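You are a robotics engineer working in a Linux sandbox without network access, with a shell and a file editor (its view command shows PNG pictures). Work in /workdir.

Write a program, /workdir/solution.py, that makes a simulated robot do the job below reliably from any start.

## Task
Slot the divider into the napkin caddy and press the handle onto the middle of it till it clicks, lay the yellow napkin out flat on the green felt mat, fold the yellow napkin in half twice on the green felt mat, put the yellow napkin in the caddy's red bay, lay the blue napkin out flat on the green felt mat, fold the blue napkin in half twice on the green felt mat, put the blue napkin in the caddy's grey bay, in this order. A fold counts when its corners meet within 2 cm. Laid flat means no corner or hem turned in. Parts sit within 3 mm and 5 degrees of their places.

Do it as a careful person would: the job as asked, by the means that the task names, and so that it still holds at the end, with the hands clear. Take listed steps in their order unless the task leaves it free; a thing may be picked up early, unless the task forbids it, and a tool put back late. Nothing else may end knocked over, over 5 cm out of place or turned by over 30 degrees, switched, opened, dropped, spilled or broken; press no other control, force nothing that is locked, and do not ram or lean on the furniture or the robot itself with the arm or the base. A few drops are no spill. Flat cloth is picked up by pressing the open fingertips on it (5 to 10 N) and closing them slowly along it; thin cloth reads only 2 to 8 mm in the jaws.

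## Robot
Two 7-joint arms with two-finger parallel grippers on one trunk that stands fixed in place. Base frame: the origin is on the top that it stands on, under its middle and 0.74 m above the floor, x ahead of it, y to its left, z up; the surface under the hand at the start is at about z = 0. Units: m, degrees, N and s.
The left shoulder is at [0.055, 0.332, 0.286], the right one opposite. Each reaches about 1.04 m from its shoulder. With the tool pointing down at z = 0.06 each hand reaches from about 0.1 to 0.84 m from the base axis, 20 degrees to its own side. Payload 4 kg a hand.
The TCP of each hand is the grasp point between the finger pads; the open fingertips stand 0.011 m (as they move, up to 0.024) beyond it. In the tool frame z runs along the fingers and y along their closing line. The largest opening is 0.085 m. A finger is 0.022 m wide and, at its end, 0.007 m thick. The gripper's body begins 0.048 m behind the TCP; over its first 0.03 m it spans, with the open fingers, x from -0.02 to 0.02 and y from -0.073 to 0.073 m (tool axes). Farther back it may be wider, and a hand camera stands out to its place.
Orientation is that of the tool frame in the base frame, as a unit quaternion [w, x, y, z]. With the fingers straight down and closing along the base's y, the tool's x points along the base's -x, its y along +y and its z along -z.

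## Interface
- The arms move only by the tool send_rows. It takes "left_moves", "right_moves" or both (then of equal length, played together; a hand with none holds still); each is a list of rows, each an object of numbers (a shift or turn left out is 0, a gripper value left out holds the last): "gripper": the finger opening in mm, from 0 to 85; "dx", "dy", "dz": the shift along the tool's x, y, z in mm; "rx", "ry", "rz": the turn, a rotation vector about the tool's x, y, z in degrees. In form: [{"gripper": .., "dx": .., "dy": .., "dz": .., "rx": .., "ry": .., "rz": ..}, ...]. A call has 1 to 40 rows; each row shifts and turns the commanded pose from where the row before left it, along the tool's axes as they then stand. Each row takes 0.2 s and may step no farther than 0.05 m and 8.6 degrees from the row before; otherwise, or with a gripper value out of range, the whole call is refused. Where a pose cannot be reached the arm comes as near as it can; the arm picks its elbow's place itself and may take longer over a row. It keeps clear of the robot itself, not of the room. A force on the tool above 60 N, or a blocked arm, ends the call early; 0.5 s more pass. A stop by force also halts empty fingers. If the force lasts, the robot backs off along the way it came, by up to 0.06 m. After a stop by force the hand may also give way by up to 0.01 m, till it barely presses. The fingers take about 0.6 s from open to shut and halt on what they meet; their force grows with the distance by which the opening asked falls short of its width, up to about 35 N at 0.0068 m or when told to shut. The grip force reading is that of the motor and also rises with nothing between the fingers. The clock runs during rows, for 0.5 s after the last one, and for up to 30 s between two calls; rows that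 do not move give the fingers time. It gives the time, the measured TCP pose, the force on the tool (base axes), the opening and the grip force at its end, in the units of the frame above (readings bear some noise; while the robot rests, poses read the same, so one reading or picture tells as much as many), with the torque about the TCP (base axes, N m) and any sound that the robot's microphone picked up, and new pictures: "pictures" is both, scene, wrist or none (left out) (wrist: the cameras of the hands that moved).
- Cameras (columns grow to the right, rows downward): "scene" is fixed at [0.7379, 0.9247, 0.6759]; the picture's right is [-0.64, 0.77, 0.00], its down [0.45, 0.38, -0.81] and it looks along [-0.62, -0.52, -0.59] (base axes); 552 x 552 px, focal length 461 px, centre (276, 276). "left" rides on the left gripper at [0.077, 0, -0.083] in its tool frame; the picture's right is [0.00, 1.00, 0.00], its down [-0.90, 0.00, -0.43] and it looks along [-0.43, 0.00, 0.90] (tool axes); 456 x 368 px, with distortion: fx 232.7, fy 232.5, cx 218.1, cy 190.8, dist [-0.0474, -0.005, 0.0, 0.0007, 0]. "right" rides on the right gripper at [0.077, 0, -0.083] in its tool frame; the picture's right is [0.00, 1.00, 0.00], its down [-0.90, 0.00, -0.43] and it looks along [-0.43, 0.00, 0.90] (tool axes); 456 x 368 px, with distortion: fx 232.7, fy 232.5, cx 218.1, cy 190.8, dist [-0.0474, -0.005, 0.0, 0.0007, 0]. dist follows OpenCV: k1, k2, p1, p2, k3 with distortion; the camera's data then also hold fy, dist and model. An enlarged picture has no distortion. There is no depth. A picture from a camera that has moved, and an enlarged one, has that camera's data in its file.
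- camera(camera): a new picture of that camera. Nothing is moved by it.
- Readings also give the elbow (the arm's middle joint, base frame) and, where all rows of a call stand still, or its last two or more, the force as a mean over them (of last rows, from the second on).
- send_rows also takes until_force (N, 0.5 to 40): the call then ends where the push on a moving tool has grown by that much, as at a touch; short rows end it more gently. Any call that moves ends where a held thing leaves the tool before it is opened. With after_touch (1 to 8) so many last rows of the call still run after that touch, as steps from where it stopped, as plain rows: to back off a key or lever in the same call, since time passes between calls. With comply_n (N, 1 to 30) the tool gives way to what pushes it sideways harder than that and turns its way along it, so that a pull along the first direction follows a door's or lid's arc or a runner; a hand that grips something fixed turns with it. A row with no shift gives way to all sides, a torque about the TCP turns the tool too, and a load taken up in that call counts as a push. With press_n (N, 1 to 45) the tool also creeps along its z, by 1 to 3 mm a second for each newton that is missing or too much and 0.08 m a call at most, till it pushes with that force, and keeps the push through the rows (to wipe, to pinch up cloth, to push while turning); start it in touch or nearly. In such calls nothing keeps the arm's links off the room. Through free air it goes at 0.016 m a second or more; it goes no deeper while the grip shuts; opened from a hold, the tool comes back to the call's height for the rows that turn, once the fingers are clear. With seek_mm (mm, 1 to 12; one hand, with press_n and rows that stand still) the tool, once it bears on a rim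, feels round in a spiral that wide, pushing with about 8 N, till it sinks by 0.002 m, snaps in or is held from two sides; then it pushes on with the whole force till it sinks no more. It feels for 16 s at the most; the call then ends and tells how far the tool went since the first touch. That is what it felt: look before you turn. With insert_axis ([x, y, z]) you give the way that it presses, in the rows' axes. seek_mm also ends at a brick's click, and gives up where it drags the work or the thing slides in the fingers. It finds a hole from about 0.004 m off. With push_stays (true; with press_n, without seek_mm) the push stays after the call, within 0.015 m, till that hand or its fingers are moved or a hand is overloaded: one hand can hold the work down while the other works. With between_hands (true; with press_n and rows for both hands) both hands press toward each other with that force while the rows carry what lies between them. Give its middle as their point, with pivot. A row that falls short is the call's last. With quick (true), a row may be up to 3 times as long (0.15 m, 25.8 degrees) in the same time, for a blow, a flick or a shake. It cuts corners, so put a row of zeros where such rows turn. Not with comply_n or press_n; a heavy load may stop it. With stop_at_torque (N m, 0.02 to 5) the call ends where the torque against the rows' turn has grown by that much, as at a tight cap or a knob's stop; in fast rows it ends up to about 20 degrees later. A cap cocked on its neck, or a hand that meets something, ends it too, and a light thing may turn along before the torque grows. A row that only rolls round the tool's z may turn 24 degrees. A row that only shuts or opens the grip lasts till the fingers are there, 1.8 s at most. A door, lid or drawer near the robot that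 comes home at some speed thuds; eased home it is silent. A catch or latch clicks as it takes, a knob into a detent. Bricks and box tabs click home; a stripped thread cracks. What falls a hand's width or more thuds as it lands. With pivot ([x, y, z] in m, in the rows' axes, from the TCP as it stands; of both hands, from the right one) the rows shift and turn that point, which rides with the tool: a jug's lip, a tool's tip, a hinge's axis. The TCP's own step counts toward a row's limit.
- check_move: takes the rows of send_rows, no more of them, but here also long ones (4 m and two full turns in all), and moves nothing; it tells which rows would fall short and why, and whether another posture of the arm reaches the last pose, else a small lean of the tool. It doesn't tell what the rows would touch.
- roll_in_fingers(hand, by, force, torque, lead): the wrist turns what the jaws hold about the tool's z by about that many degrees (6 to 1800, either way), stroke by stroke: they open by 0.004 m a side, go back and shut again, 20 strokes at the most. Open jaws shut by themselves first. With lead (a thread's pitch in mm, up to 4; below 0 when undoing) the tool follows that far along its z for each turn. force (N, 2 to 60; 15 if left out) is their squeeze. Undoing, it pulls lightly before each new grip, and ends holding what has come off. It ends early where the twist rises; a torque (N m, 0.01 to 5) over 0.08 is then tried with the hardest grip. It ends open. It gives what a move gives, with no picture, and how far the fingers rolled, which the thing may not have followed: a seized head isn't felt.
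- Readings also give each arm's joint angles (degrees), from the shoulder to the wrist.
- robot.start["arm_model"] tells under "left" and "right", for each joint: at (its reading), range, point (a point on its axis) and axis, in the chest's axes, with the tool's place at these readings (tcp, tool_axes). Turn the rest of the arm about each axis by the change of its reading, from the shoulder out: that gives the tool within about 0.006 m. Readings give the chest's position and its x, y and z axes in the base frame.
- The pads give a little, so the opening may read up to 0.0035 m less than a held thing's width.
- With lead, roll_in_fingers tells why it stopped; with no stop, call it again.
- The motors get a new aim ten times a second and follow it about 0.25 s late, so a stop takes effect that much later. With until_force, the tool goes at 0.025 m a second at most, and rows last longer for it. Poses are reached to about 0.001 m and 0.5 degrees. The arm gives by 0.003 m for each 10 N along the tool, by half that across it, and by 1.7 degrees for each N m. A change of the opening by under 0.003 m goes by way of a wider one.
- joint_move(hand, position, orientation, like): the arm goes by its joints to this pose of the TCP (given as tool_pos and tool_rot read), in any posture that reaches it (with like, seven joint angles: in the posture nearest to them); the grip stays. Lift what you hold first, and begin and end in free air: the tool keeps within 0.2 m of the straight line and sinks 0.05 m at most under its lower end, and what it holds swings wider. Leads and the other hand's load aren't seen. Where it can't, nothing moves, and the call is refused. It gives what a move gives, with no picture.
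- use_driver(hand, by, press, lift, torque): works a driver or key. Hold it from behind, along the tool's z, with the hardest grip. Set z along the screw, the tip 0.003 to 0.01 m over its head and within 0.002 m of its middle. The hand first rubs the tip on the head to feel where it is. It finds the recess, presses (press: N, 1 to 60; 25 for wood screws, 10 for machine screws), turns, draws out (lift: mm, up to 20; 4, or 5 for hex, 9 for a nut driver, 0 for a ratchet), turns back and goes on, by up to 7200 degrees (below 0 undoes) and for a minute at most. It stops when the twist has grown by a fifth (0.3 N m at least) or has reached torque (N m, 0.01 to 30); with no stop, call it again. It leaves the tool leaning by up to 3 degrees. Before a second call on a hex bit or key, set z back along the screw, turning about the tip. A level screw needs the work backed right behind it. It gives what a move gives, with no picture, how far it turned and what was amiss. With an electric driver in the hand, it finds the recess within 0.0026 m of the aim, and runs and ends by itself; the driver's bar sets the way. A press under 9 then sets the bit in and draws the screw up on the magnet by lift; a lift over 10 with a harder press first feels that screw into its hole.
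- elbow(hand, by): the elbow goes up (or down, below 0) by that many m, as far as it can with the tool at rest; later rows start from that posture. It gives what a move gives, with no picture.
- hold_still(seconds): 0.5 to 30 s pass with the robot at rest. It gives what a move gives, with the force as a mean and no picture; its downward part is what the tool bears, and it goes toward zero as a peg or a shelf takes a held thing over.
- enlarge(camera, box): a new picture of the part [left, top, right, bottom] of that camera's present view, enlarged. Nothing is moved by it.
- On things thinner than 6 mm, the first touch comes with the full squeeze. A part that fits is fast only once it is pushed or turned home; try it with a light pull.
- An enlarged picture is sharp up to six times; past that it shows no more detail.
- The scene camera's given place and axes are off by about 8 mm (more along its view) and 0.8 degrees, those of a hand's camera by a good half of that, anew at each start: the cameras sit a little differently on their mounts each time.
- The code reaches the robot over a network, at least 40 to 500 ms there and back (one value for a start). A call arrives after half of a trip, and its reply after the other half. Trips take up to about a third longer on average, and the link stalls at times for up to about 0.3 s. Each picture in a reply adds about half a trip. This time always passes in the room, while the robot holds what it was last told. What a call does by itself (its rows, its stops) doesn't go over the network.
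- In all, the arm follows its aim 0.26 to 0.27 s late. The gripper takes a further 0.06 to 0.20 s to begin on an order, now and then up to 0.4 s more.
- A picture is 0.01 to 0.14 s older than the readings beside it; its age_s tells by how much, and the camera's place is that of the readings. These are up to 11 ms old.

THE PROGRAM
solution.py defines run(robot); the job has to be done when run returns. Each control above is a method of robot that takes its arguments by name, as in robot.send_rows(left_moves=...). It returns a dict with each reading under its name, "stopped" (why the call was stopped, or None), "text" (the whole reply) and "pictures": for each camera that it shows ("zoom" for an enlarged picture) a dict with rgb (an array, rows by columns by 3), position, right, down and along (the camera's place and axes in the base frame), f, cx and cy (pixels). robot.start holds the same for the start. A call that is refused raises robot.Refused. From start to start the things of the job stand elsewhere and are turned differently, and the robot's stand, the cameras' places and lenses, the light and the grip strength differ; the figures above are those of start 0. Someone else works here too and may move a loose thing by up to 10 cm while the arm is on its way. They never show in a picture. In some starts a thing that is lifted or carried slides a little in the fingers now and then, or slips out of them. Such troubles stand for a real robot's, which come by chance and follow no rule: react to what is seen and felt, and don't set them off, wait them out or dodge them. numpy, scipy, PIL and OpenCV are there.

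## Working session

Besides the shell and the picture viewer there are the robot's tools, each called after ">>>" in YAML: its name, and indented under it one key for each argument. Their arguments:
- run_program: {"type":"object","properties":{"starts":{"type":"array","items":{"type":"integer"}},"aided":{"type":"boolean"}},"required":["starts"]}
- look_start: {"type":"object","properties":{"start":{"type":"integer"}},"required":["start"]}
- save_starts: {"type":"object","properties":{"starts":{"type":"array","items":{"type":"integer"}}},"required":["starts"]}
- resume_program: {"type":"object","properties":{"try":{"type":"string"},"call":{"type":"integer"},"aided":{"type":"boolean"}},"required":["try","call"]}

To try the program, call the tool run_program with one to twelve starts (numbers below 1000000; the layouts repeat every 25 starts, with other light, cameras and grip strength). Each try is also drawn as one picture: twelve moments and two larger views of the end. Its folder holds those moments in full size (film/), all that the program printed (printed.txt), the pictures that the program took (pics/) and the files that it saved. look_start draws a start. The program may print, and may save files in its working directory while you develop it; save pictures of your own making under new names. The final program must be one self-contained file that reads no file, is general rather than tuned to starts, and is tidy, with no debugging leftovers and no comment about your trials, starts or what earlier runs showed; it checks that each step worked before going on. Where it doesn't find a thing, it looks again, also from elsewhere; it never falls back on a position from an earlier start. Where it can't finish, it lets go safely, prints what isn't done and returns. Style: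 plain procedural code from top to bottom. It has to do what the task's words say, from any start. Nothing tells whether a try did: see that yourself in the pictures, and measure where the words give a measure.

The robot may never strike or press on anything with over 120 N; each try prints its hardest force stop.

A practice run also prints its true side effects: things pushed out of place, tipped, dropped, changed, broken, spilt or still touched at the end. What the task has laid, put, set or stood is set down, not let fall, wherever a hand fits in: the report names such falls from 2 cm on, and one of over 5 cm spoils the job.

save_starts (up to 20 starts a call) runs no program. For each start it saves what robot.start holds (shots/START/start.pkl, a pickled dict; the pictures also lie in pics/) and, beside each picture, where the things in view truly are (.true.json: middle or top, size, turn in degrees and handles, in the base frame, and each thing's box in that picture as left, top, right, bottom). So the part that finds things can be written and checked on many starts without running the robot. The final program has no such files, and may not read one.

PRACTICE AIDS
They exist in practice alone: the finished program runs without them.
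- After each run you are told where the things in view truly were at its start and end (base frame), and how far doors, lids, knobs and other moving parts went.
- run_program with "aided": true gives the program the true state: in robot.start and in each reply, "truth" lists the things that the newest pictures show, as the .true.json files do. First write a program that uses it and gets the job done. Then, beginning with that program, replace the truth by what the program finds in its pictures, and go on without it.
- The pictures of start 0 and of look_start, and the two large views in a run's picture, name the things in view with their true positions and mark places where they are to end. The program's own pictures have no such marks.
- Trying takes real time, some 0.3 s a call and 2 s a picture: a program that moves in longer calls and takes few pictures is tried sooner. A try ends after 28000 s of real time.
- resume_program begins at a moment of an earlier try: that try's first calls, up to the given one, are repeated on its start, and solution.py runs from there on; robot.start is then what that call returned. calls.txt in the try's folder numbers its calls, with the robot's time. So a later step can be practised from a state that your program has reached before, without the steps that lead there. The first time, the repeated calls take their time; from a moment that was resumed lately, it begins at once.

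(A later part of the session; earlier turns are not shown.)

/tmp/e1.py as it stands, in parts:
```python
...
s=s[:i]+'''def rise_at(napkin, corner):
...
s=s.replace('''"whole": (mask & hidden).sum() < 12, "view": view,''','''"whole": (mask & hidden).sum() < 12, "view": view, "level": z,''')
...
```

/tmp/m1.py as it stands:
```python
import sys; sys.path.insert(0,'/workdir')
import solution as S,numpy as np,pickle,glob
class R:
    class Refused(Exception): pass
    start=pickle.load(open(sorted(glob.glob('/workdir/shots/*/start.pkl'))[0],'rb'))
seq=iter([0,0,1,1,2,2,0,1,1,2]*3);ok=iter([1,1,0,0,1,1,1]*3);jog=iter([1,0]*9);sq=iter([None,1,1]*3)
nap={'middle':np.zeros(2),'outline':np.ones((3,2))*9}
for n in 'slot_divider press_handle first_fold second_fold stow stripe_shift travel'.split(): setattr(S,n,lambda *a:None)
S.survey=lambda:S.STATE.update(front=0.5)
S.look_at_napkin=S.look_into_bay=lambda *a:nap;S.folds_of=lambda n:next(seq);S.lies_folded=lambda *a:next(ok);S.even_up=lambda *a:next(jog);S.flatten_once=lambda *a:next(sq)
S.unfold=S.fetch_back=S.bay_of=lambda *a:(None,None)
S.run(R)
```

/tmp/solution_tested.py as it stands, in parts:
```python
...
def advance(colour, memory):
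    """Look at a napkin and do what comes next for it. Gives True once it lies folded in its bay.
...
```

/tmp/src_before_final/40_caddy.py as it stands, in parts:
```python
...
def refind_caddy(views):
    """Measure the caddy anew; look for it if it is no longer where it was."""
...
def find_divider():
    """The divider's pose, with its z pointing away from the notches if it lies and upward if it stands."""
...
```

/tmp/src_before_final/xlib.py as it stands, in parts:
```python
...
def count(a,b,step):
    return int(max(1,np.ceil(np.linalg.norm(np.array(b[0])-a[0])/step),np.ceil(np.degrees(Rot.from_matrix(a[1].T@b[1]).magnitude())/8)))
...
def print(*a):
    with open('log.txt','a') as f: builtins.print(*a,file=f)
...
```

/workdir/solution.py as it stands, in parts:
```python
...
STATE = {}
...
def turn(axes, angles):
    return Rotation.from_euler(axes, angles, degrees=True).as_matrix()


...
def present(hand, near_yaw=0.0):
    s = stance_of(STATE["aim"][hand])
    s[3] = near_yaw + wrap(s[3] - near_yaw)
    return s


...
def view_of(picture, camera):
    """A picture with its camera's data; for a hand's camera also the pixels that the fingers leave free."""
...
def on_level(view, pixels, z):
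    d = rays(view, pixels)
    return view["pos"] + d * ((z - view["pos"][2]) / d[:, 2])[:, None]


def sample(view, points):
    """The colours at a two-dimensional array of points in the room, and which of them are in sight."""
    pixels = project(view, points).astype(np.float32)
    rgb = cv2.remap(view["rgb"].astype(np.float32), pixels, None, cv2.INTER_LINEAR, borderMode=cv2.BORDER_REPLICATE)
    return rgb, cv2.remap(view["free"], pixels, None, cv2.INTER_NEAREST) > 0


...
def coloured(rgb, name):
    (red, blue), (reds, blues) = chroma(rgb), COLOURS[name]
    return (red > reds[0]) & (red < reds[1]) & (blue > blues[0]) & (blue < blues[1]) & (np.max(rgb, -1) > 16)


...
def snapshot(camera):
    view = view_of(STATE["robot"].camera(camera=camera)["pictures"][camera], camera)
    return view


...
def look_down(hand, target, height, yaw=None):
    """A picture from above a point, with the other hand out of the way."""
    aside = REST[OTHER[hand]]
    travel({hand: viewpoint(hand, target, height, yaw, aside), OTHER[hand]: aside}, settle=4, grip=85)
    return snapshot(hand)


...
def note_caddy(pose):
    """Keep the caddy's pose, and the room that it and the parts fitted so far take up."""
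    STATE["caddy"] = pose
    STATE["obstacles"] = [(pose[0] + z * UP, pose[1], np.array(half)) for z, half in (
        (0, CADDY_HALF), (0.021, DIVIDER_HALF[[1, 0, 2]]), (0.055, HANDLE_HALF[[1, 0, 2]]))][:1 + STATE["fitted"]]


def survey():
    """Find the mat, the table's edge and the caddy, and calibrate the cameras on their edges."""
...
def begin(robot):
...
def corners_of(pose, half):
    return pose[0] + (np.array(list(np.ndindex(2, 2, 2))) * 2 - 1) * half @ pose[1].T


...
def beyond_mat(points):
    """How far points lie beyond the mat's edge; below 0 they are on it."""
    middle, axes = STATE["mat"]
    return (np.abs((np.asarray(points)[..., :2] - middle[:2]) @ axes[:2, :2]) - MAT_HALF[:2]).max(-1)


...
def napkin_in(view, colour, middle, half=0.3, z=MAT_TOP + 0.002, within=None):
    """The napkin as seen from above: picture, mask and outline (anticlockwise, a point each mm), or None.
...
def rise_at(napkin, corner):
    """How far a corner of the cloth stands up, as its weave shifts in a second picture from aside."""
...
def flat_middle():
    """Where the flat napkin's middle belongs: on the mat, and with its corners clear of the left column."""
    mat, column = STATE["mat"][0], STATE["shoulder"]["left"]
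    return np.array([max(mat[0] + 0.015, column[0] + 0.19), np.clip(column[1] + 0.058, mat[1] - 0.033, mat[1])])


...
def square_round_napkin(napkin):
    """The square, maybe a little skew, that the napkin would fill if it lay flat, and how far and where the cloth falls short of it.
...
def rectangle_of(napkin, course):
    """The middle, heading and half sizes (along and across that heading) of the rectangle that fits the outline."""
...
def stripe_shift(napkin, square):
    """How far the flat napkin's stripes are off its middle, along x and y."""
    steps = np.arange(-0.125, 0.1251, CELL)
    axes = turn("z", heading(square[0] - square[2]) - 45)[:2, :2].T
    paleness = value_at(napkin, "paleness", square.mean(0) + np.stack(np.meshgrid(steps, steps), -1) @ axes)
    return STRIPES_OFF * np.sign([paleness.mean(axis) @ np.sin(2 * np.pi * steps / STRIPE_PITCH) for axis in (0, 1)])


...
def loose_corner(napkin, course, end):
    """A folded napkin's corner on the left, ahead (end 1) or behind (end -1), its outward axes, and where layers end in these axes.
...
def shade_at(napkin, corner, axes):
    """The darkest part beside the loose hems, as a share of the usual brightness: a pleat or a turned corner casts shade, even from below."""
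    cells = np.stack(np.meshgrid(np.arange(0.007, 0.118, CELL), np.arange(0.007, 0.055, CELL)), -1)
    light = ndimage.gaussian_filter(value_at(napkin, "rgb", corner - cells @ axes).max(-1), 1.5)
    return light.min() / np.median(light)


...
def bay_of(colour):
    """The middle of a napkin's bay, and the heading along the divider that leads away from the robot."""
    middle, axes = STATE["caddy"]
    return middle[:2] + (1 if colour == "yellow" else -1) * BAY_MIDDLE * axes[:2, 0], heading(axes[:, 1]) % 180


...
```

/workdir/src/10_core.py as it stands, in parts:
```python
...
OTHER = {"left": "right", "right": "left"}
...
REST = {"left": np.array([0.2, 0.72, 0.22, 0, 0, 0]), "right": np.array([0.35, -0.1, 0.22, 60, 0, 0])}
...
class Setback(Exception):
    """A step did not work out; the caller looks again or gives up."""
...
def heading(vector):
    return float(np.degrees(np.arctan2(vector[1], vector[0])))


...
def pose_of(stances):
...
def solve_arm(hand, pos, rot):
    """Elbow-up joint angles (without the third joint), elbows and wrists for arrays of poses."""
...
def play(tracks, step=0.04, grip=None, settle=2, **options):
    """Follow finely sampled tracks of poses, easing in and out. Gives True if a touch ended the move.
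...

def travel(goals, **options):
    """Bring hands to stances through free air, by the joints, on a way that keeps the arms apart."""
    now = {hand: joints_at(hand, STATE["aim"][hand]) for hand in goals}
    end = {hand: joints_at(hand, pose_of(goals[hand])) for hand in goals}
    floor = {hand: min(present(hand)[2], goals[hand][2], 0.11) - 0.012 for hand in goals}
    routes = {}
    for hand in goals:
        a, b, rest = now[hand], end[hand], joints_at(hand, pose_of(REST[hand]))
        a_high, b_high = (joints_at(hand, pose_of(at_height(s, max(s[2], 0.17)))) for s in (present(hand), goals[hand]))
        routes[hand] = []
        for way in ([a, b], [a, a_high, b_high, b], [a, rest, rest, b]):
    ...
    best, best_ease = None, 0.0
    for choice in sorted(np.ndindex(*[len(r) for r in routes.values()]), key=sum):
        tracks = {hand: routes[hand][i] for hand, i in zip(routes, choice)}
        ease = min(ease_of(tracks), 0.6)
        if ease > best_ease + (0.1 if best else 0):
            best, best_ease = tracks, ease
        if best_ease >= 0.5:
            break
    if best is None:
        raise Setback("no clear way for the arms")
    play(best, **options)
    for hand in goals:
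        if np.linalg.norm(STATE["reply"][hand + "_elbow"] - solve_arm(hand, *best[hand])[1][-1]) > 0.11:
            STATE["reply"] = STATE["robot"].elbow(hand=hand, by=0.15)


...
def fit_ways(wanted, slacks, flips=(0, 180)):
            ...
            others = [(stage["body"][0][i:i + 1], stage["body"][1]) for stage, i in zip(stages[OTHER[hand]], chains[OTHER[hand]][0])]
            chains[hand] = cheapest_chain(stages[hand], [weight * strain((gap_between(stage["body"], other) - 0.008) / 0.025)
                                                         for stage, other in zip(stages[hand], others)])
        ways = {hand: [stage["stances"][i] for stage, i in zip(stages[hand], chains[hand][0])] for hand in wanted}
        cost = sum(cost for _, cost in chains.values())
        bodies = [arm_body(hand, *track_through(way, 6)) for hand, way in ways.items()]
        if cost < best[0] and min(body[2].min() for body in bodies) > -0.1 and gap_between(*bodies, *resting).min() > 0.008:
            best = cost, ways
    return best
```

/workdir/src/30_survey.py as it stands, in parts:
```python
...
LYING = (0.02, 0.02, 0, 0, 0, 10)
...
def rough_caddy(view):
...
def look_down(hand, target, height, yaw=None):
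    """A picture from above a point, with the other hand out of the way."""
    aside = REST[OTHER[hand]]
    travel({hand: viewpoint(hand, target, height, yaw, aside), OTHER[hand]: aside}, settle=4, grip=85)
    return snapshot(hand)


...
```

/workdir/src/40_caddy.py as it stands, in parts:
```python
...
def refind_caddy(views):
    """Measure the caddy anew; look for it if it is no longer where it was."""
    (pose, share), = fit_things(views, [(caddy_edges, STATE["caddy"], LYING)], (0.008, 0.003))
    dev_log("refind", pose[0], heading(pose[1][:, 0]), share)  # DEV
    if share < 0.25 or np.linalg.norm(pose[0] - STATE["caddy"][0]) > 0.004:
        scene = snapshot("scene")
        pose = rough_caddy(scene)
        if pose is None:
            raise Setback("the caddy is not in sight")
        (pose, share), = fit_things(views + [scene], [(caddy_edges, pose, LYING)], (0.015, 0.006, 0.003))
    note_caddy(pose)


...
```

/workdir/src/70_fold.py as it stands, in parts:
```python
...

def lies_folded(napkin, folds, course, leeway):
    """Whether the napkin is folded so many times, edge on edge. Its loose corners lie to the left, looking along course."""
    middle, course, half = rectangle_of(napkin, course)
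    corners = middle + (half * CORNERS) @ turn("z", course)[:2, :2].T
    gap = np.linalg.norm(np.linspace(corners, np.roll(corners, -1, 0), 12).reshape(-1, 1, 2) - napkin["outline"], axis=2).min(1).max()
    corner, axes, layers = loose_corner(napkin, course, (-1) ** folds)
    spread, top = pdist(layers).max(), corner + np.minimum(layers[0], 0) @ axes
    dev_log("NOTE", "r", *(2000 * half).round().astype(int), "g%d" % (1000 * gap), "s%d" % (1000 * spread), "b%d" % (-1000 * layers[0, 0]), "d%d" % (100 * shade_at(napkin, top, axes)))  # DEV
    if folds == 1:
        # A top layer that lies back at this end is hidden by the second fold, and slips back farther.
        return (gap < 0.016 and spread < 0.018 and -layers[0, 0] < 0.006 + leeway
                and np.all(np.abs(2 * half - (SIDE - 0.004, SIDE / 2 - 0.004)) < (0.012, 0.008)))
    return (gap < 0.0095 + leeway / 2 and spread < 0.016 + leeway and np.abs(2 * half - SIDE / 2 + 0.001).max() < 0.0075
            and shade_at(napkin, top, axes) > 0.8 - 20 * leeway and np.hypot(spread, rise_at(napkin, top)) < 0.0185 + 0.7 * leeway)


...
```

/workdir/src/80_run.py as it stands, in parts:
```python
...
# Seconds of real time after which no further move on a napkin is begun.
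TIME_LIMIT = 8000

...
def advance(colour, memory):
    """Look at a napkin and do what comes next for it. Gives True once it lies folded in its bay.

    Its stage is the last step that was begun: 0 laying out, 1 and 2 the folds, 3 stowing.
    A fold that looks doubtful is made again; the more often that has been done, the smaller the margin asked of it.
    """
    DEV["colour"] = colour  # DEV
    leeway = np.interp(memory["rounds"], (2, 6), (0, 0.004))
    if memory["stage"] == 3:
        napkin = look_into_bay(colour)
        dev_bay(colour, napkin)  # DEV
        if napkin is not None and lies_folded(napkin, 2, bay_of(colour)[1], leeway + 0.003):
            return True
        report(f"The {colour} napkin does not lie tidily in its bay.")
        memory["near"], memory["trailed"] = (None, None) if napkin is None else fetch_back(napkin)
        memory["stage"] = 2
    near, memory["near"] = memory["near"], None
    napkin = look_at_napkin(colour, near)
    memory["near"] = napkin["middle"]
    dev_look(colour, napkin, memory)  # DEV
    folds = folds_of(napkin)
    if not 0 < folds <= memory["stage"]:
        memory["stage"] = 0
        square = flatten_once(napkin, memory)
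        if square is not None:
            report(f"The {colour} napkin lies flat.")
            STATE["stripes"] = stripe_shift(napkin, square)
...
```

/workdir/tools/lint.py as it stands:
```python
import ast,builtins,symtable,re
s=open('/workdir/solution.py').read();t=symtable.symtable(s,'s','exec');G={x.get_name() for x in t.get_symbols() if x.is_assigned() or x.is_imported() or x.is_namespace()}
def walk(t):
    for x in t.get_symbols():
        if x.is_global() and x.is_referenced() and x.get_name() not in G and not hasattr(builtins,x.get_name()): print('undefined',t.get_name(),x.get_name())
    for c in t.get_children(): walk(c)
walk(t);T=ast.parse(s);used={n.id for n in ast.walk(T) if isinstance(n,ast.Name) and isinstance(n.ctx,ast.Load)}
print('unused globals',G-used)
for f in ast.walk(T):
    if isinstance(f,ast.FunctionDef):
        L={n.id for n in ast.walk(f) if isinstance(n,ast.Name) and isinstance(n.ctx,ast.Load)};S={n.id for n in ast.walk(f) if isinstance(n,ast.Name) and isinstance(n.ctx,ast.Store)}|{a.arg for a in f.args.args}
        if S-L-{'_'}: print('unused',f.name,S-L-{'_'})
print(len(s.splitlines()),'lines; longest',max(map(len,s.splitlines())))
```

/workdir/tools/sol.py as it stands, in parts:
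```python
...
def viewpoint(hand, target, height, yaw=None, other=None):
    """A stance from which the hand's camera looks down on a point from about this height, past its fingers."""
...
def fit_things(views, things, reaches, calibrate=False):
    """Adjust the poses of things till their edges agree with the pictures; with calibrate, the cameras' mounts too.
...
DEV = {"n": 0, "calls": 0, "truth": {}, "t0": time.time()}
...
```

View /workdir/runs/098_start2019/film.png

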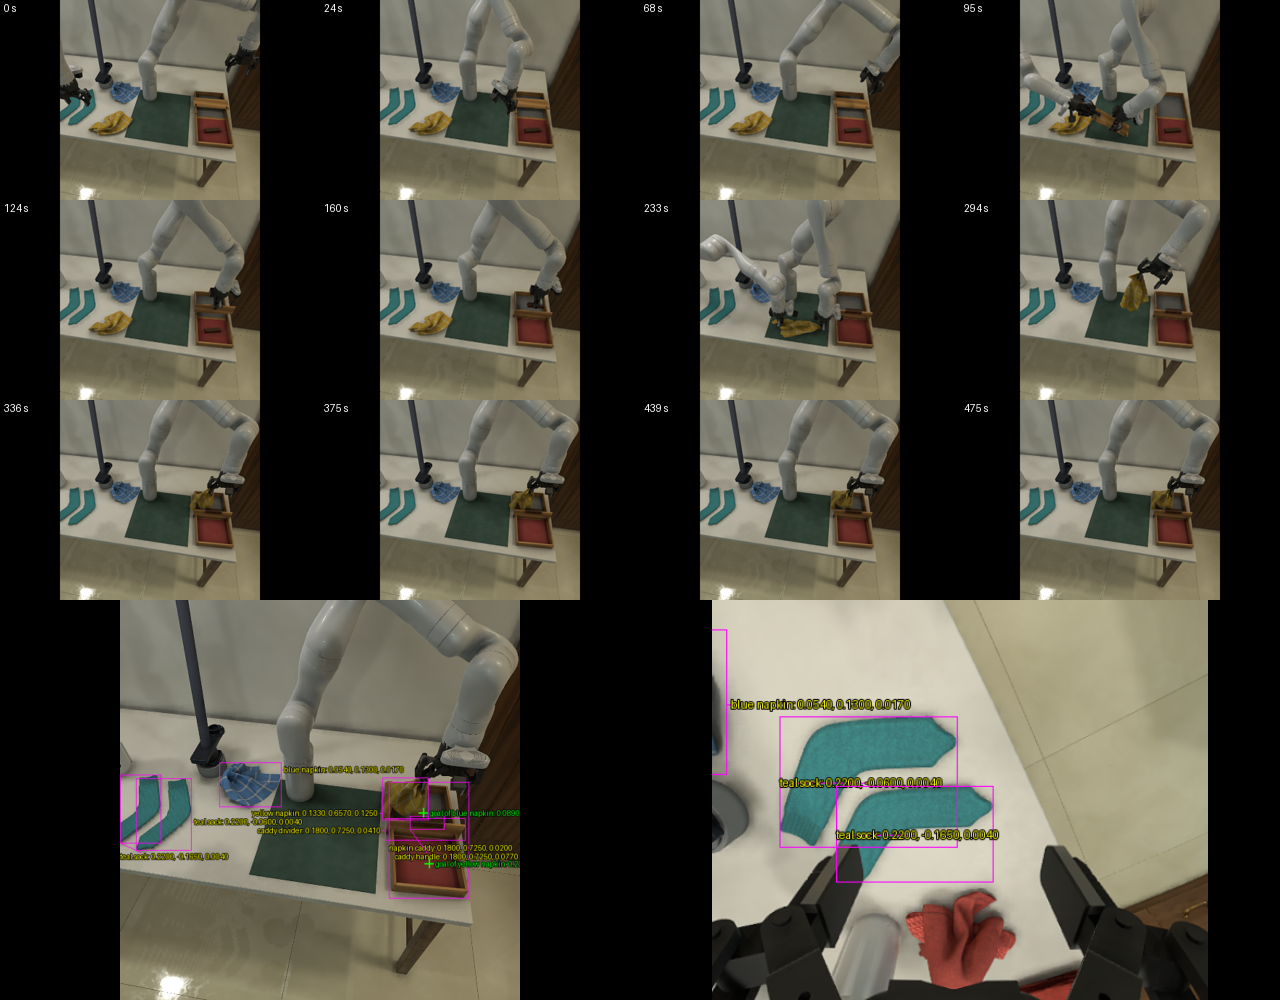

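```bash
cd /workdir; ls runs/098_start2011/pics | grep png | sed -n '1,22p' | tr '\n' ' '; ls shots | tr '\n' ' '; cat > /tmp/rp.py <<'E'
import os;os.environ['OMP_NUM_THREADS']=os.environ['OPENBLAS_NUM_THREADS']='1'
import sys; sys.path.insert(0,'/workdir')
import solution as S,glob,json,pickle,numpy as np,cv2,traceback
from scipy.spatial.distance import pdist
cv2.setNumThreads(1)
def pics(n):
    L=sorted(glob.glob('/workdir/runs/098_start%d/pics/*.png'%n),key=lambda f:int(os.path.basename(f).split('_')[0]))
    return [dict(json.load(open(f[:-3]+'json')),file=f,n=int(os.path.basename(f).split('_')[0]),kind=os.path.basename(f)[:-4].split('_',1)[1]) for f in L if not os.path.basename(f).startswith('000')]
def load(p): return dict(p,rgb=cv2.imread(p['file'])[:,:,::-1].copy())
def setup(n):
    f='/tmp/st%d.pkl'%n
    if os.path.exists(f): S.STATE.clear();S.STATE.update(pickle.load(open(f,'rb')));return
    it=iter(pics(n));g='/workdir/shots/%d/start.pkl'%(n%25)
    class R:
        start=pickle.load(open(g if os.path.exists(g) else '/workdir/shots/0/start.pkl','rb'))
        def camera(camera): return {'pictures':{camera:load(next(it))}}
    S.begin(R);k=S.travel,S.look_down;S.travel=lambda *a,**k:0;S.look_down=lambda h,*a:S.snapshot(h);S.survey();S.travel,S.look_down=k
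    S.STATE['fitted']=2;S.note_caddy(S.STATE['caddy']);S.STATE['robot']=None;pickle.dump(S.STATE,open(f,'wb'))
def work(n):
  out=[]
  try:
    setup(n);P=pics(n);z=lambda i:i<len(P) and P[i]['kind'] not in S.CAMERAS and P[i]['position'][2]<0.55
    looks=[i for i in range(16,len(P)) if z(i) and P[i-1]['kind']=='left']
    S.move=lambda *a,**k:0;S.easiest=lambda h,s,c:s[0]
    for i in looks:
        if not z(i+1): continue
        v,w=(S.view_of(load(P[j]),'left') for j in (i,i+1));c=S.on_level(v,np.array(v['rgb'].shape[1::-1])/2,0.005)[0][:2];S.close_up=lambda *a:w
        bay=S.beyond_mat(c)>0;course=0
        if bay:
            col=min(S.NAPKINS,key=lambda k:np.linalg.norm(S.bay_of(k)[0]-c));b,course=S.bay_of(col)
            nap=S.napkin_in(v,col,b,0.2,0.01,S.corners_of((np.r_[b,S.FLOOR],S.STATE['caddy'][1]),np.array([0.0855,0.0855,0])))
        else:
            col=max(S.NAPKINS,key=lambda k:S.coloured(v['rgb'],k).sum());nap=S.napkin_in(v,col,c,0.15)
            for j in [j for j in looks if j<i][::-1][1:6]:
                fl=S.napkin_in(S.view_of(load(P[j]),'left'),col,S.flat_middle(),0.24)
                if fl['area']>0.9*S.SIDE**2: S.STATE['stripes']=S.stripe_shift(fl,S.square_round_napkin(fl)[0]);break
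        corner,axes,layers=S.loose_corner(nap,course,1);top=corner+np.minimum(layers[0],0)@axes
        m,cs,half=S.rectangle_of(nap,course);cn=m+(half*S.CORNERS)@S.turn('z',cs)[:2,:2].T;gap=np.linalg.norm(np.linspace(cn,np.roll(cn,-1,0),12).reshape(-1,1,2)-nap['outline'],axis=2).min(1).max()
        g=np.stack(np.meshgrid(np.arange(-0.01,0.15,0.0008),np.arange(-0.01,0.15,0.0008)),-1);im=S.sample(v,np.dstack([corner-g@axes,np.full(g.shape[:2],nap['level'])]))[0]
        out.append(('%d %s %s'%(n,col[0],'BAY' if bay else 'mat'),'s%.1f r%d d%d g%d size %d %d'%(1000*pdist(layers).max(),1000*S.rise_at(nap,top),100*S.shade_at(nap,top,axes),1000*gap,*2000*half),(1000*layers).round().astype(int).ravel().tolist(),im))
  except Exception: print(n,traceback.format_exc()[-400:])
  return out
if __name__=='__main__':
    from multiprocessing import Pool
    A=[]
    for o in Pool(2).imap(work,[2011,2012,2008,2009,2015,2013,2010,2014,2016,2017,2018]):
        for e in o: print(*e[:3],flush=True)
        A+=o;pickle.dump(A,open('/tmp/A.pkl','wb'))
E
timeout 75 python3 /tmp/rp.py
```

```text
000_left.png 000_right.png 000_scene.png 003_scene.png 005_right.png 008_right.png 011_right.png 013_left.png 016_left.png 020_left.png 023_left.png 025_left.png 028_left.png 031_scene.png 033_left.png 036_left.png 039_left.png 040_zoom.png 044_left.png 070_zoom.png 073_zoom.png 074_left.png 0 1 10 11 12 13 14 15 16 17 18 19 2 20 21 22 23 24 25 26 27 3 4 5 50 51 6 7 8 9 2011 y mat s10.5 r3 d89 g5 size 138 134 [-8, 1, 0, -7, -7, -1]
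2011 y BAY s10.2 r2 d77 g6 size 134 136 [-6, 0, 3, -6, -6, 0]
2011 b mat s6.7 r7 d90 g3 size 137 137 [-7, -2, 0, -2, -1, 0]
2011 b mat s12.0 r10 d85 g3 size 138 136 [-6, 4, -1, -3, -10, 4]
2011 b mat s12.8 r5 d83 g6 size 141 133 [-5, -4, 3, -10, -6, -1]
2011 b mat s14.8 r4 d83 g4 size 143 132 [-13, 5, -1, -3, -2, -2]
2012 y mat s12.7 r2 d95 g3 size 138 135 [-7, 1, 1, -5, -8, 3]
2012 y BAY s12.8 r2 d93 g5 size 135 132 [-6, 1, 2, -7, -8, 1]
2008 y mat s9.8 r5 d93 g6 size 139 134 [-6, -1, 0, -8, -8, -2]
2008 y BAY s9.0 r1 d89 g5 size 136 133 [-5, -1, 0, -9, -5, -3]
2008 b mat s24.0 r7 d94 g4 size 137 137 [-8, 3, 2, -16, -10, 5]
2008 b BAY s16.6 r4 d92 g5 size 136 131 [-7, 2, 2, -9, -8, 5]
2009 y mat s15.3 r10 d89 g4 size 138 135 [-11, 1, -2, -5, -14, 4]
2009 y mat s6.8 r13 d85 g5 size 137 135 [-6, -2, -2, -5, -8, -1]
2009 y BAY s2.4 r11 d88 g3 size 133 135 [-2, -2, 1, -1, -1, 0]
2009 b mat s9.7 r13 d84 g4 size 139 133 [-11, 0, -2, -4, -4, -2]
2009 b BAY s9.4 r8 d89 g3 size 137 132 [-8, 0, 0, -4, -3, 2]
2015 y mat s8.8 r8 d95 g5 size 139 136 [-6, -1, -2, -6, -7, 0]
2015 y BAY s7.8 r5 d93 g2 size 137 137 [-5, -1, 1, -5, -4, 1]
2015 b mat s8.7 r4 d94 g4 size 136 137 [-5, 3, -2, -5, -8, 2]
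2015 b BAY s17.2 r4 d88 g5 size 134 131 [-7, 3, 0, -8, -14, 2]
2013 y mat s7.4 r2 d87 g3 size 138 132 [-9, -1, -2, -3, -3, -1]
2013 y BAY s6.5 r7 d93 g3 size 139 133 [-7, -2, -1, -1, -2, 0]
2013 b mat s12.8 r10 d84 g3 size 140 134 [-7, 3, 1, -7, -6, 1]
2013 b BAY s2.8 r14 d85 g4 size 138 136 [-2, 0, -1, 0, -3, 2]
2010 y mat s13.5 r4 d95 g3 size 139 134 [-10, 1, 2, -5, -1, -2]
2010 y BAY s16.5 r7 d93 g5 size 136 136 [-6, 0, 4, -10, -7, 1]
2010 b mat s8.9 r1 d87 g5 size 137 140 [-8, 1, -1, -5, -8, 1]
2010 b BAY s11.4 r2 d85 g4 size 137 132 [-8, 2, 1, -5, -1, -3]
2014 y mat s13.2 r8 d92 g4 size 139 134 [-6, 0, 3, -8, -6, 1]
2014 y BAY s11.7 r8 d83 g4 size 134 133 [-3, -2, 5, -9, -2, 0]
2014 b mat s9.8 r5 d94 g4 size 139 136 [-5, 0, 1, -7, -7, -1]
2014 b BAY s7.8 r2 d85 g3 size 136 136 [-6, 0, 0, -5, -2, -3]
2016 y mat s11.6 r13 d92 g4 size 139 134 [-6, 1, 2, -7, 0, -5]
2016 y BAY s11.7 r9 d93 g3 size 136 134 [-4, -1, 3, -10, -3, 0]
2016 b mat s15.4 r8 d90 g6 size 139 139 [-8, 1, 2, -9, -9, 2]
2016 b mat s6.9 r7 d89 g5 size 138 135 [-9, -2, -3, -5, -4, -4]
2016 b BAY s15.7 r4 d87 g10 size 136 137 [-7, -1, 3, -10, -8, 0]
2017 y mat s10.6 r10 d93 g4 size 138 133 [-5, -1, 0, -9, -6, 0]
2017 y BAY s2.6 r11 d93 g3 size 136 133 [-3, -1, -1, 0, -2, 2]
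2017 b mat s10.7 r7 d80 g6 size 141 133 [-5, -2, -1, -8, -9, -1]
2017 b BAY s6.3 r31 d91 g3 size 140 133 [-4, -1, 0, -5, -1, -4]
2017 b mat s14.2 r2 d91 g4 size 137 137 [-8, 1, 1, -7, -11, 1]
2017 b BAY s10.7 r4 d88 g3 size 136 135 [-5, 1, 1, -6, -7, 1]
2018 y mat s6.7 r8 d93 g5 size 138 134 [-9, 0, -4, -5, -6, -3]
2018 y BAY s8.7 r2 d92 g5 size 136 133 [-6, -1, -2, -6, -9, -1]
2018 b mat s9.7 r13 d82 g5 size 138 137 [-9, 0, -3, -5, -9, 3]
2018 b BAY s14.1 r6 d90 g5 size 139 136 [-8, 0, 2, -6, -9, 2]
```

```bash
cd /workdir; cat > /tmp/e3.py <<'E'
def sub(f,a,b):
    s=open(f).read();assert s.count(a)==1,(f,a,s.count(a));open(f,'w').write(s.replace(a,b))
f='src/10_core.py'
sub(f,'''def travel(goals, **options):
    """Bring hands to stances through free air, by the joints, on a way that keeps the arms apart."""
''','''def route_to(goals):
    """Tracks that bring hands to stances through free air, by the joints, and keep the arms apart; or None."""
''')
sub(f,'''            break
    if best is None:
        raise Setback("no clear way for the arms")
    play(best, **options)
''','''            break
    return best


def travel(goals, **options):
    tracks = route_to(goals)
    if tracks is None:
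        raise Setback("no clear way for the arms")
    play(tracks, **options)
''')
sub(f,'solve_arm(hand, *best[hand])','solve_arm(hand, *tracks[hand])')
sub('src/30_survey.py','''    travel({hand: viewpoint(hand, target, height, yaw, aside), OTHER[hand]: aside}, settle=4, grip=85)
''','''    for facing in (yaw, 0, 90, 180, -90):
        goals = {hand: viewpoint(hand, target, height, facing, aside), OTHER[hand]: aside}
        if route_to(goals):
            break
    travel(goals, settle=4, grip=85)
''')
sub('src/40_caddy.py','''        pose = rough_caddy(scene)
        if pose is None:
            raise Setback("the caddy is not in sight")
        (pose, share), = fit_things(views + [scene], [(caddy_edges, pose, LYING)], (0.015, 0.006, 0.003))
''','''        guesses = [(caddy_edges, guess, LYING) for guess in (rough_caddy(scene), pose) if guess is not None]
        pose, share = max(fit_things(views + [scene], guesses, (0.015, 0.006, 0.003)), key=lambda fit: fit[1])
        if share < 0.25 and len(guesses) == 1:
            raise Setback("the caddy is not in sight")
''')
f='src/70_fold.py'
sub(f,'def lies_folded(napkin, folds, course, leeway):\n    """Whether the napkin is folded so many times, edge on edge. Its loose corners lie to the left, looking along course."""',
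 'def lies_folded(napkin, folds, course, leeway, curl=0.015):\n    """Whether the napkin is folded so many times, edge on edge, with its top corner standing up by less than curl.\n\n    Its loose corners lie to the left, looking along course.\n    """')
sub(f,'spread < 0.016 + leeway','spread < 0.015 + leeway')
sub(f,'np.hypot(spread, rise_at(napkin, top)) < 0.0185 + 0.7 * leeway','rise_at(napkin, top) < curl + leeway')
f='src/80_run.py'
sub(f,'leeway + 0.003)','leeway, curl=0.01)');sub(f,'(2, 6), (0, 0.004)','(5, 10), (0, 0.004)');sub(f,'TIME_LIMIT = 8000','TIME_LIMIT = 26000')
E
python3 /tmp/e3.py && python3 tools/build.py final && python3 tools/lint.py
cat > /tmp/t1.py <<'E'
from rp import *
ft=S.fit_things
def fit(*a,**k):
    r=ft(*a,**k);print('  fit',[(p[0][:2].round(3).tolist(),round(S.heading(p[1][:,0]),1),round(float(s),2)) for p,s in r],end='');return r
fs=S.find_shape
def find(*a,**k):
    r=fs(*a,**k);print('  rough',r[0][0][:2].round(3),round(S.heading(r[0][1][:,0])),round(r[1],2),end='');return r
for n in (2011,2014,2008,2010):
    setup(n);P=pics(n);c0=S.STATE['caddy'];S.fit_things,S.find_shape=fit,find
    I=[i for i in range(len(P)-2) if P[i]['kind']=='zoom' and P[i]['position'][2]>0.55 and P[i+1]['kind']=='left' and P[i+1]['position'][1]>0.5]
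    for i in (I[2:4] if n==2011 else I[-1:]):
      for off in ((0,0.07) if i==I[3 if n==2011 else -1] else (0,)):
        S.note_caddy((c0[0]+(off,0,0),c0[1]));print(n,P[i]['n'],off,end='')
        sc=P[i+2] if P[i+2]['kind']=='scene' else P[i];S.snapshot=lambda c:S.view_of(load(sc),'scene')
        try: S.refind_caddy([S.view_of(load(P[i]),'scene'),S.view_of(load(P[i+1]),'left')]);print(' OK')
        except S.Setback as e: print(e)
E
cat > /tmp/t2.py <<'E'
from rp import *
setup(2012);P=pics(2012);S.STATE['aim']={h:S.pose_of(S.REST[h]) for h in S.HANDS}
nap=S.napkin_in(S.view_of(load(P[-1]),'scene'),'blue',S.STATE['mat'][0][:2]-(0.1,0.15),0.38);print('near',nap['middle'])
for d in ((0,0),(0.01,0),(-0.02,0),(0,0.02),(0,-0.02),(0.03,0)):
    o=[]
    for y in (0,90,180,-90):
        try: v=S.viewpoint('right',nap['middle']+d,0.38,y,S.REST['left']);o.append((int(v[3]),bool(S.route_to({'right':v,'left':S.REST['left']}))))
        except S.Setback: o.append(None)
    print(d,o)
E
cd /tmp; (timeout 25 python3 t2.py > t2.out 2>&1 &) ; timeout 25 python3 t1.py; cat t2.out
```

```text
unused globals {'run'}
1948 lines; longest 153
2011 236 0  fit [([0.174, 0.718], -0.8, 0.55)] OK
2011 426 0  fit [([0.171, 0.707], -4.0, 0.5)]  rough [0.192 0.697] -3 0.38  fit [([0.171, 0.707], -4.0, 0.53)] OK
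2011 426 0.07  fit [([0.237, 0.704], -3.5, 0.08)]  rough [0.192 0.697] -3 0.38  fit [([0.237, 0.703], -3.9, 0.2)]the caddy is not in sight
2014 488 0  fit [([0.244, 0.669], -3.3, 0.55)]  rough [0.25 0.67] -3 0.55  fit [([0.244, 0.669], -3.3, 0.62), ([0.244, 0.669], -3.3, 0.62)] OK
2014 488 0.07  fit [([0.311, 0.676], -4.0, 0.01)]  rough [0.25 0.67] -3 0.55  fit [([0.244, 0.669], -3.3, 0.62), ([0.316, 0.665], -3.3, 0.21)] OK
2008 478 0  fit [([0.253, 0.673], 1.4, 0.4)] OK
2008 478 0.07  fit [([0.323, 0.675], 1.5, 0.12)]  rough [0.273 0.654] 180 0.29  fit [([0.323, 0.675], 1.4, 0.13)]the caddy is not in sight
2010 994 0  fit [([0.096, 0.705], -3.2, 0.44)] OK
2010 994 0.07  fit [([0.168, 0.701], -3.1, 0.13)]  rough [0.118 0.692] 0 0.3  fit [([0.168, 0.701], -3.2, 0.15)]the caddy is not in sight
near [0.03660957 0.13808855]
(0, 0) [(0, False), (90, True), (-180, True), (-90, True)]
(0.01, 0) [(0, True), (90, True), (-180, True), (-90, True)]
(-0.02, 0) [(0, False), (90, True), (-180, True), (-90, False)]
(0, 0.02) [(0, True), (90, True), (-180, True), (-90, True)]
(0, -0.02) [(0, False), (90, True), (-180, True), (-90, True)]
(0.03, 0) [(0, True), (90, True), (-180, True), (-90, True)]
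```

```bash
cd /workdir; cat > /tmp/e4.py <<'E'
def sub(f,a,b):
    s=open(f).read();assert s.count(a)==1,(f,a,s.count(a));open(f,'w').write(s.replace(a,b))
sub('src/40_caddy.py','if guess is not None]','if guess is not None and guess[1][:, 0] @ pose[1][:, 0] > 0]')
sub('src/80_run.py','''        memory["stage"] = 2
    near,''','''        memory["stage"] = 2
        if napkin is None:
            refind_caddy([look_down("left", STATE["caddy"][0], 0.38, -90)])
    near,''')
E
python3 /tmp/e4.py && python3 tools/build.py final && python3 tools/lint.py; grep -c "DEV\|dev_\|truth" solution.py
cat > /tmp/t3.py <<'E'
from rp import *
from scipy.spatial.transform import Rotation as Rot
class R:
    class Refused(Exception): pass
    def __init__(s,n):
        s.start=pickle.load(open('/workdir/shots/%d/start.pkl'%(n%25),'rb'));s.r=dict(s.start);s.it=iter(pics(n))
    def camera(s,camera): return {'pictures':{camera:load(next(s.it))}}
    def send_rows(s,**k):
        for h in S.HANDS:
            p=np.array(s.r[h+'_tool_pos']);r=Rot.from_quat(np.roll(s.r[h+'_tool_rot'],-1))
            for w in k.get(h+'_moves',[]):
                p=p+r.apply([w.get(a,0)/1000 for a in('dx','dy','dz')]);r=r*Rot.from_rotvec([w.get(a,0) for a in('rx','ry','rz')],degrees=True)
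            s.r.update({h+'_tool_pos':p,h+'_tool_rot':np.roll(r.as_quat(),1),h+'_elbow':S.solve_arm(h,p[None],r.as_matrix()[None])[1][0],'stopped':None})
        return dict(s.r)
r=R(2012);S.begin(r);S.survey();print('survey',S.STATE['caddy'][0].round(3),'divider',S.find_divider()[0].round(3))
S.STATE['fitted']=2;S.note_caddy(S.STATE['caddy']);S.travel(S.REST);S.look_down('right',np.array([0.0366,0.138]),0.38,0);print('look',S.present('right').round(2));S.travel(S.REST)
S.move=lambda *a,**k:0;S.easiest=lambda h,s,c:s[0]
for n in (2008,2013,2014,2015):
    setup(n);P=pics(n);v,w=(S.view_of(load(p),'left') for p in P[-2:]);S.close_up=lambda *a:w;b,course=S.bay_of('blue')
    for p in [p for p in P if p['kind']=='zoom' and p['position'][2]<0.55][::-1][4:10]:
        fl=S.napkin_in(S.view_of(load(p),'left'),'blue',S.flat_middle(),0.24)
        if fl and fl['area']>0.9*S.SIDE**2: S.STATE['stripes']=S.stripe_shift(fl,S.square_round_napkin(fl)[0]);break
    print(n,S.lies_folded(S.napkin_in(v,'blue',b,0.2,0.01,S.corners_of((np.r_[b,S.FLOOR],S.STATE['caddy'][1]),np.array([0.0855,0.0855,0]))),2,course,0,curl=0.01))
E
cd /tmp; (timeout 25 python3 t1.py > t1.out 2>&1 &); timeout 30 python3 t3.py; python3 m1.py | tail -1; cut -c1-12,60-200 t1.out
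```

```text
unused globals {'run'}
1950 lines; longest 153
0
0 s: Fold 2 of the yellow napkin lies even.
2011 236 0  
2011 426 0   0.697] -3 0.38  fit [([0.171, 0.707], -4.0, 0.53)] OK
2011 426 0.0.192 0.697] -3 0.38  fit [([0.237, 0.703], -3.9, 0.2)]the caddy is not in sight
2014 488 0   0.67] -3 0.55  fit [([0.244, 0.669], -3.3, 0.62), ([0.244, 0.669], -3.3, 0.62)] OK
2014 488 0.0.25 0.67] -3 0.55  fit [([0.244, 0.669], -3.3, 0.62), ([0.316, 0.665], -3.3, 0.21)] OK
2008 478 0  
2008 478 0.0273 0.654] 180 0.29  fit [([0.323, 0.675], 1.4, 0.13)]the caddy is not in sight
2010 994 0  
2010 994 0.0.118 0.692] 0 0.3  fit [([0.168, 0.701], -3.2, 0.15)]the caddy is not in sight
Traceback (most recent call last):
  File "/tmp/t3.py", line 15, in <module>
    r=R(2012);S.begin(r);S.survey();print('survey',S.STATE['caddy'][0].round(3),'divider',S.find_divider()[0].round(3))
                                                                                          ~~~~~~~~~~~~~~^^
  File "/workdir/solution.py", line 945, in find_divider
    pose, view = look_closely("divider", pose, exact_divider, DIVIDER_HALF, 0.29)
                 ~~~~~~~~~~~~^^^^^^^^^^^^^^^^^^^^^^^^^^^^^^^^^^^^^^^^^^^^^^^^^^^^
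  File "/workdir/solution.py", line 924, in look_closely
    view = close_up("left", corners_of(pose, half + 0.03))
  File "/workdir/solution.py", line 537, in close_up
    view = view_of(STATE["robot"].enlarge(camera=camera, box=box)["pictures"]["zoom"], camera)
                   ^^^^^^^^^^^^^^^^^^^^^^
AttributeError: 'R' object has no attribute 'enlarge'
Traceback (most recent call last):
  File "/tmp/m1.py", line 12, in <module>
    S.run(R)
    ~~~~~^^^
  File "/workdir/solution.py", line 1946, in run
    if not do(what):
           ~~^^^^^^
  File "/workdir/solution.py", line 1936, in fold_and_stow
    outcomes.append(attempt(advance, colour, memory))
                    ~~~~~~~^^^^^^^^^^^^^^^^^^^^^^^^^
  File "/workdir/solution.py", line 1868, in attempt
    return step(*arguments)
  File "/workdir/solution.py", line 1894, in advance
    if napkin is not None and lies_folded(napkin, 2, bay_of(colour)[1], leeway, curl=0.01):
                              ~~~~~~~~~~~^^^^^^^^^^^^^^^^^^^^^^^^^^^^^^^^^^^^^^^^^^^^^^^^^
TypeError: <lambda>() got an unexpected keyword argument 'curl'
```

View /workdir/runs/098_start2017/film.png

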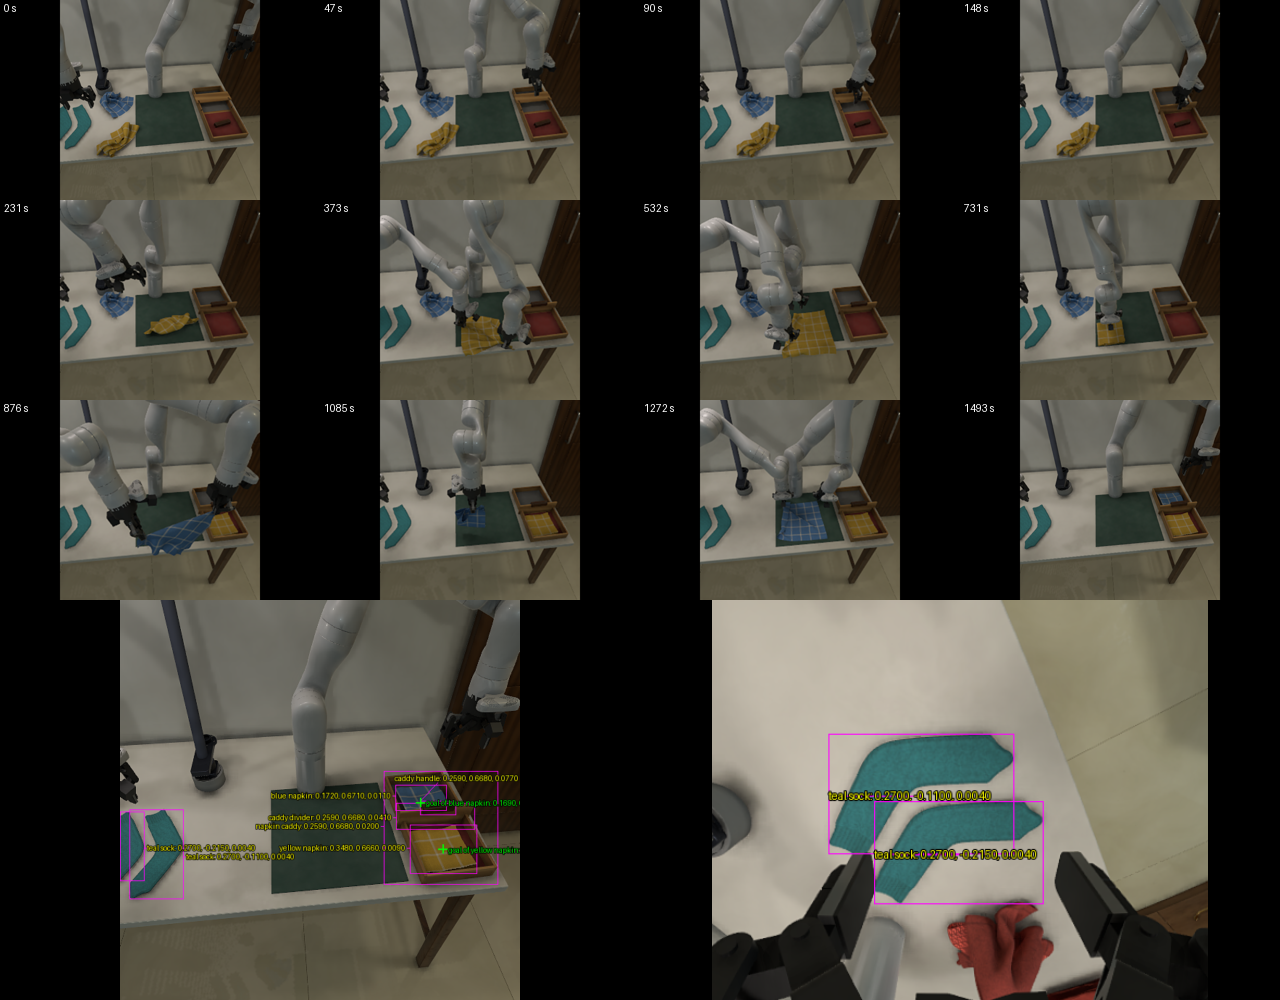

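```bash
cd /tmp; sed -i "s/^    def send_rows(s,\*\*k):/    def enlarge(s,camera,box): return {'pictures':{'zoom':load(next(s.it))}}\n&/" t3.py
sed -i "s/S.lies_folded=lambda \*a:/S.lies_folded=lambda *a,**k:/" m1.py
cat >> m1.py <<'E'
S.STATE['caddy']=(np.zeros(3),np.eye(3));S.look_into_bay=lambda c:None;S.look_down=lambda *a:0;S.refind_caddy=lambda v:print('refound');S.folds_of=lambda n:0;S.flatten_once=lambda *a:None
print(S.advance('blue',dict(stage=3,rounds=1,near=None,pulls=0)))
E
timeout 40 python3 t3.py; python3 m1.py | tail -4; diff /tmp/solution_tested.py /workdir/solution.py | grep '^>' | cut -c1-170
```

```text
survey [0.124 0.73  0.02 ] divider [0.207 0.742 0.045]
look [ 1.1e-01  8.0e-02  2.5e-01  9.0e+01 -1.6e+01  1.1e+01]
2008 False
2013 False
2014 True
2015 False
0 s: Done: lay out, fold and stow the blue napkin.
0 s: The blue napkin does not lie tidily in its bay.
refound
False
> def route_to(goals):
>     """Tracks that bring hands to stances through free air, by the joints, and keep the arms apart; or None."""
>     return best
> 
> 
> def travel(goals, **options):
>     tracks = route_to(goals)
>     if tracks is None:
>     play(tracks, **options)
>         if np.linalg.norm(STATE["reply"][hand + "_elbow"] - solve_arm(hand, *tracks[hand])[1][-1]) > 0.11:
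>     for facing in (yaw, 0, 90, 180, -90):
>         goals = {hand: viewpoint(hand, target, height, facing, aside), OTHER[hand]: aside}
>         if route_to(goals):
>             break
>     travel(goals, settle=4, grip=85)
>         guesses = [(caddy_edges, guess, LYING) for guess in (rough_caddy(scene), pose) if guess is not None and guess[1][:, 0] @ pose[1][:, 0] > 0]
>         pose, share = max(fit_things(views + [scene], guesses, (0.015, 0.006, 0.003)), key=lambda fit: fit[1])
>         if share < 0.25 and len(guesses) == 1:
> def lies_folded(napkin, folds, course, leeway, curl=0.015):
>     """Whether the napkin is folded so many times, edge on edge, with its top corner standing up by less than curl.
> 
>     Its loose corners lie to the left, looking along course.
>     """
>     return (gap < 0.0095 + leeway / 2 and spread < 0.015 + leeway and np.abs(2 * half - SIDE / 2 + 0.001).max() < 0.0075
>             and shade_at(napkin, top, axes) > 0.8 - 20 * leeway and rise_at(napkin, top) < curl + leeway)
> TIME_LIMIT = 26000
>     leeway = np.interp(memory["rounds"], (5, 10), (0, 0.004))
>         if napkin is not None and lies_folded(napkin, 2, bay_of(colour)[1], leeway, curl=0.01):
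>         if napkin is None:
>             refind_caddy([look_down("left", STATE["caddy"][0], 0.38, -90)])
```

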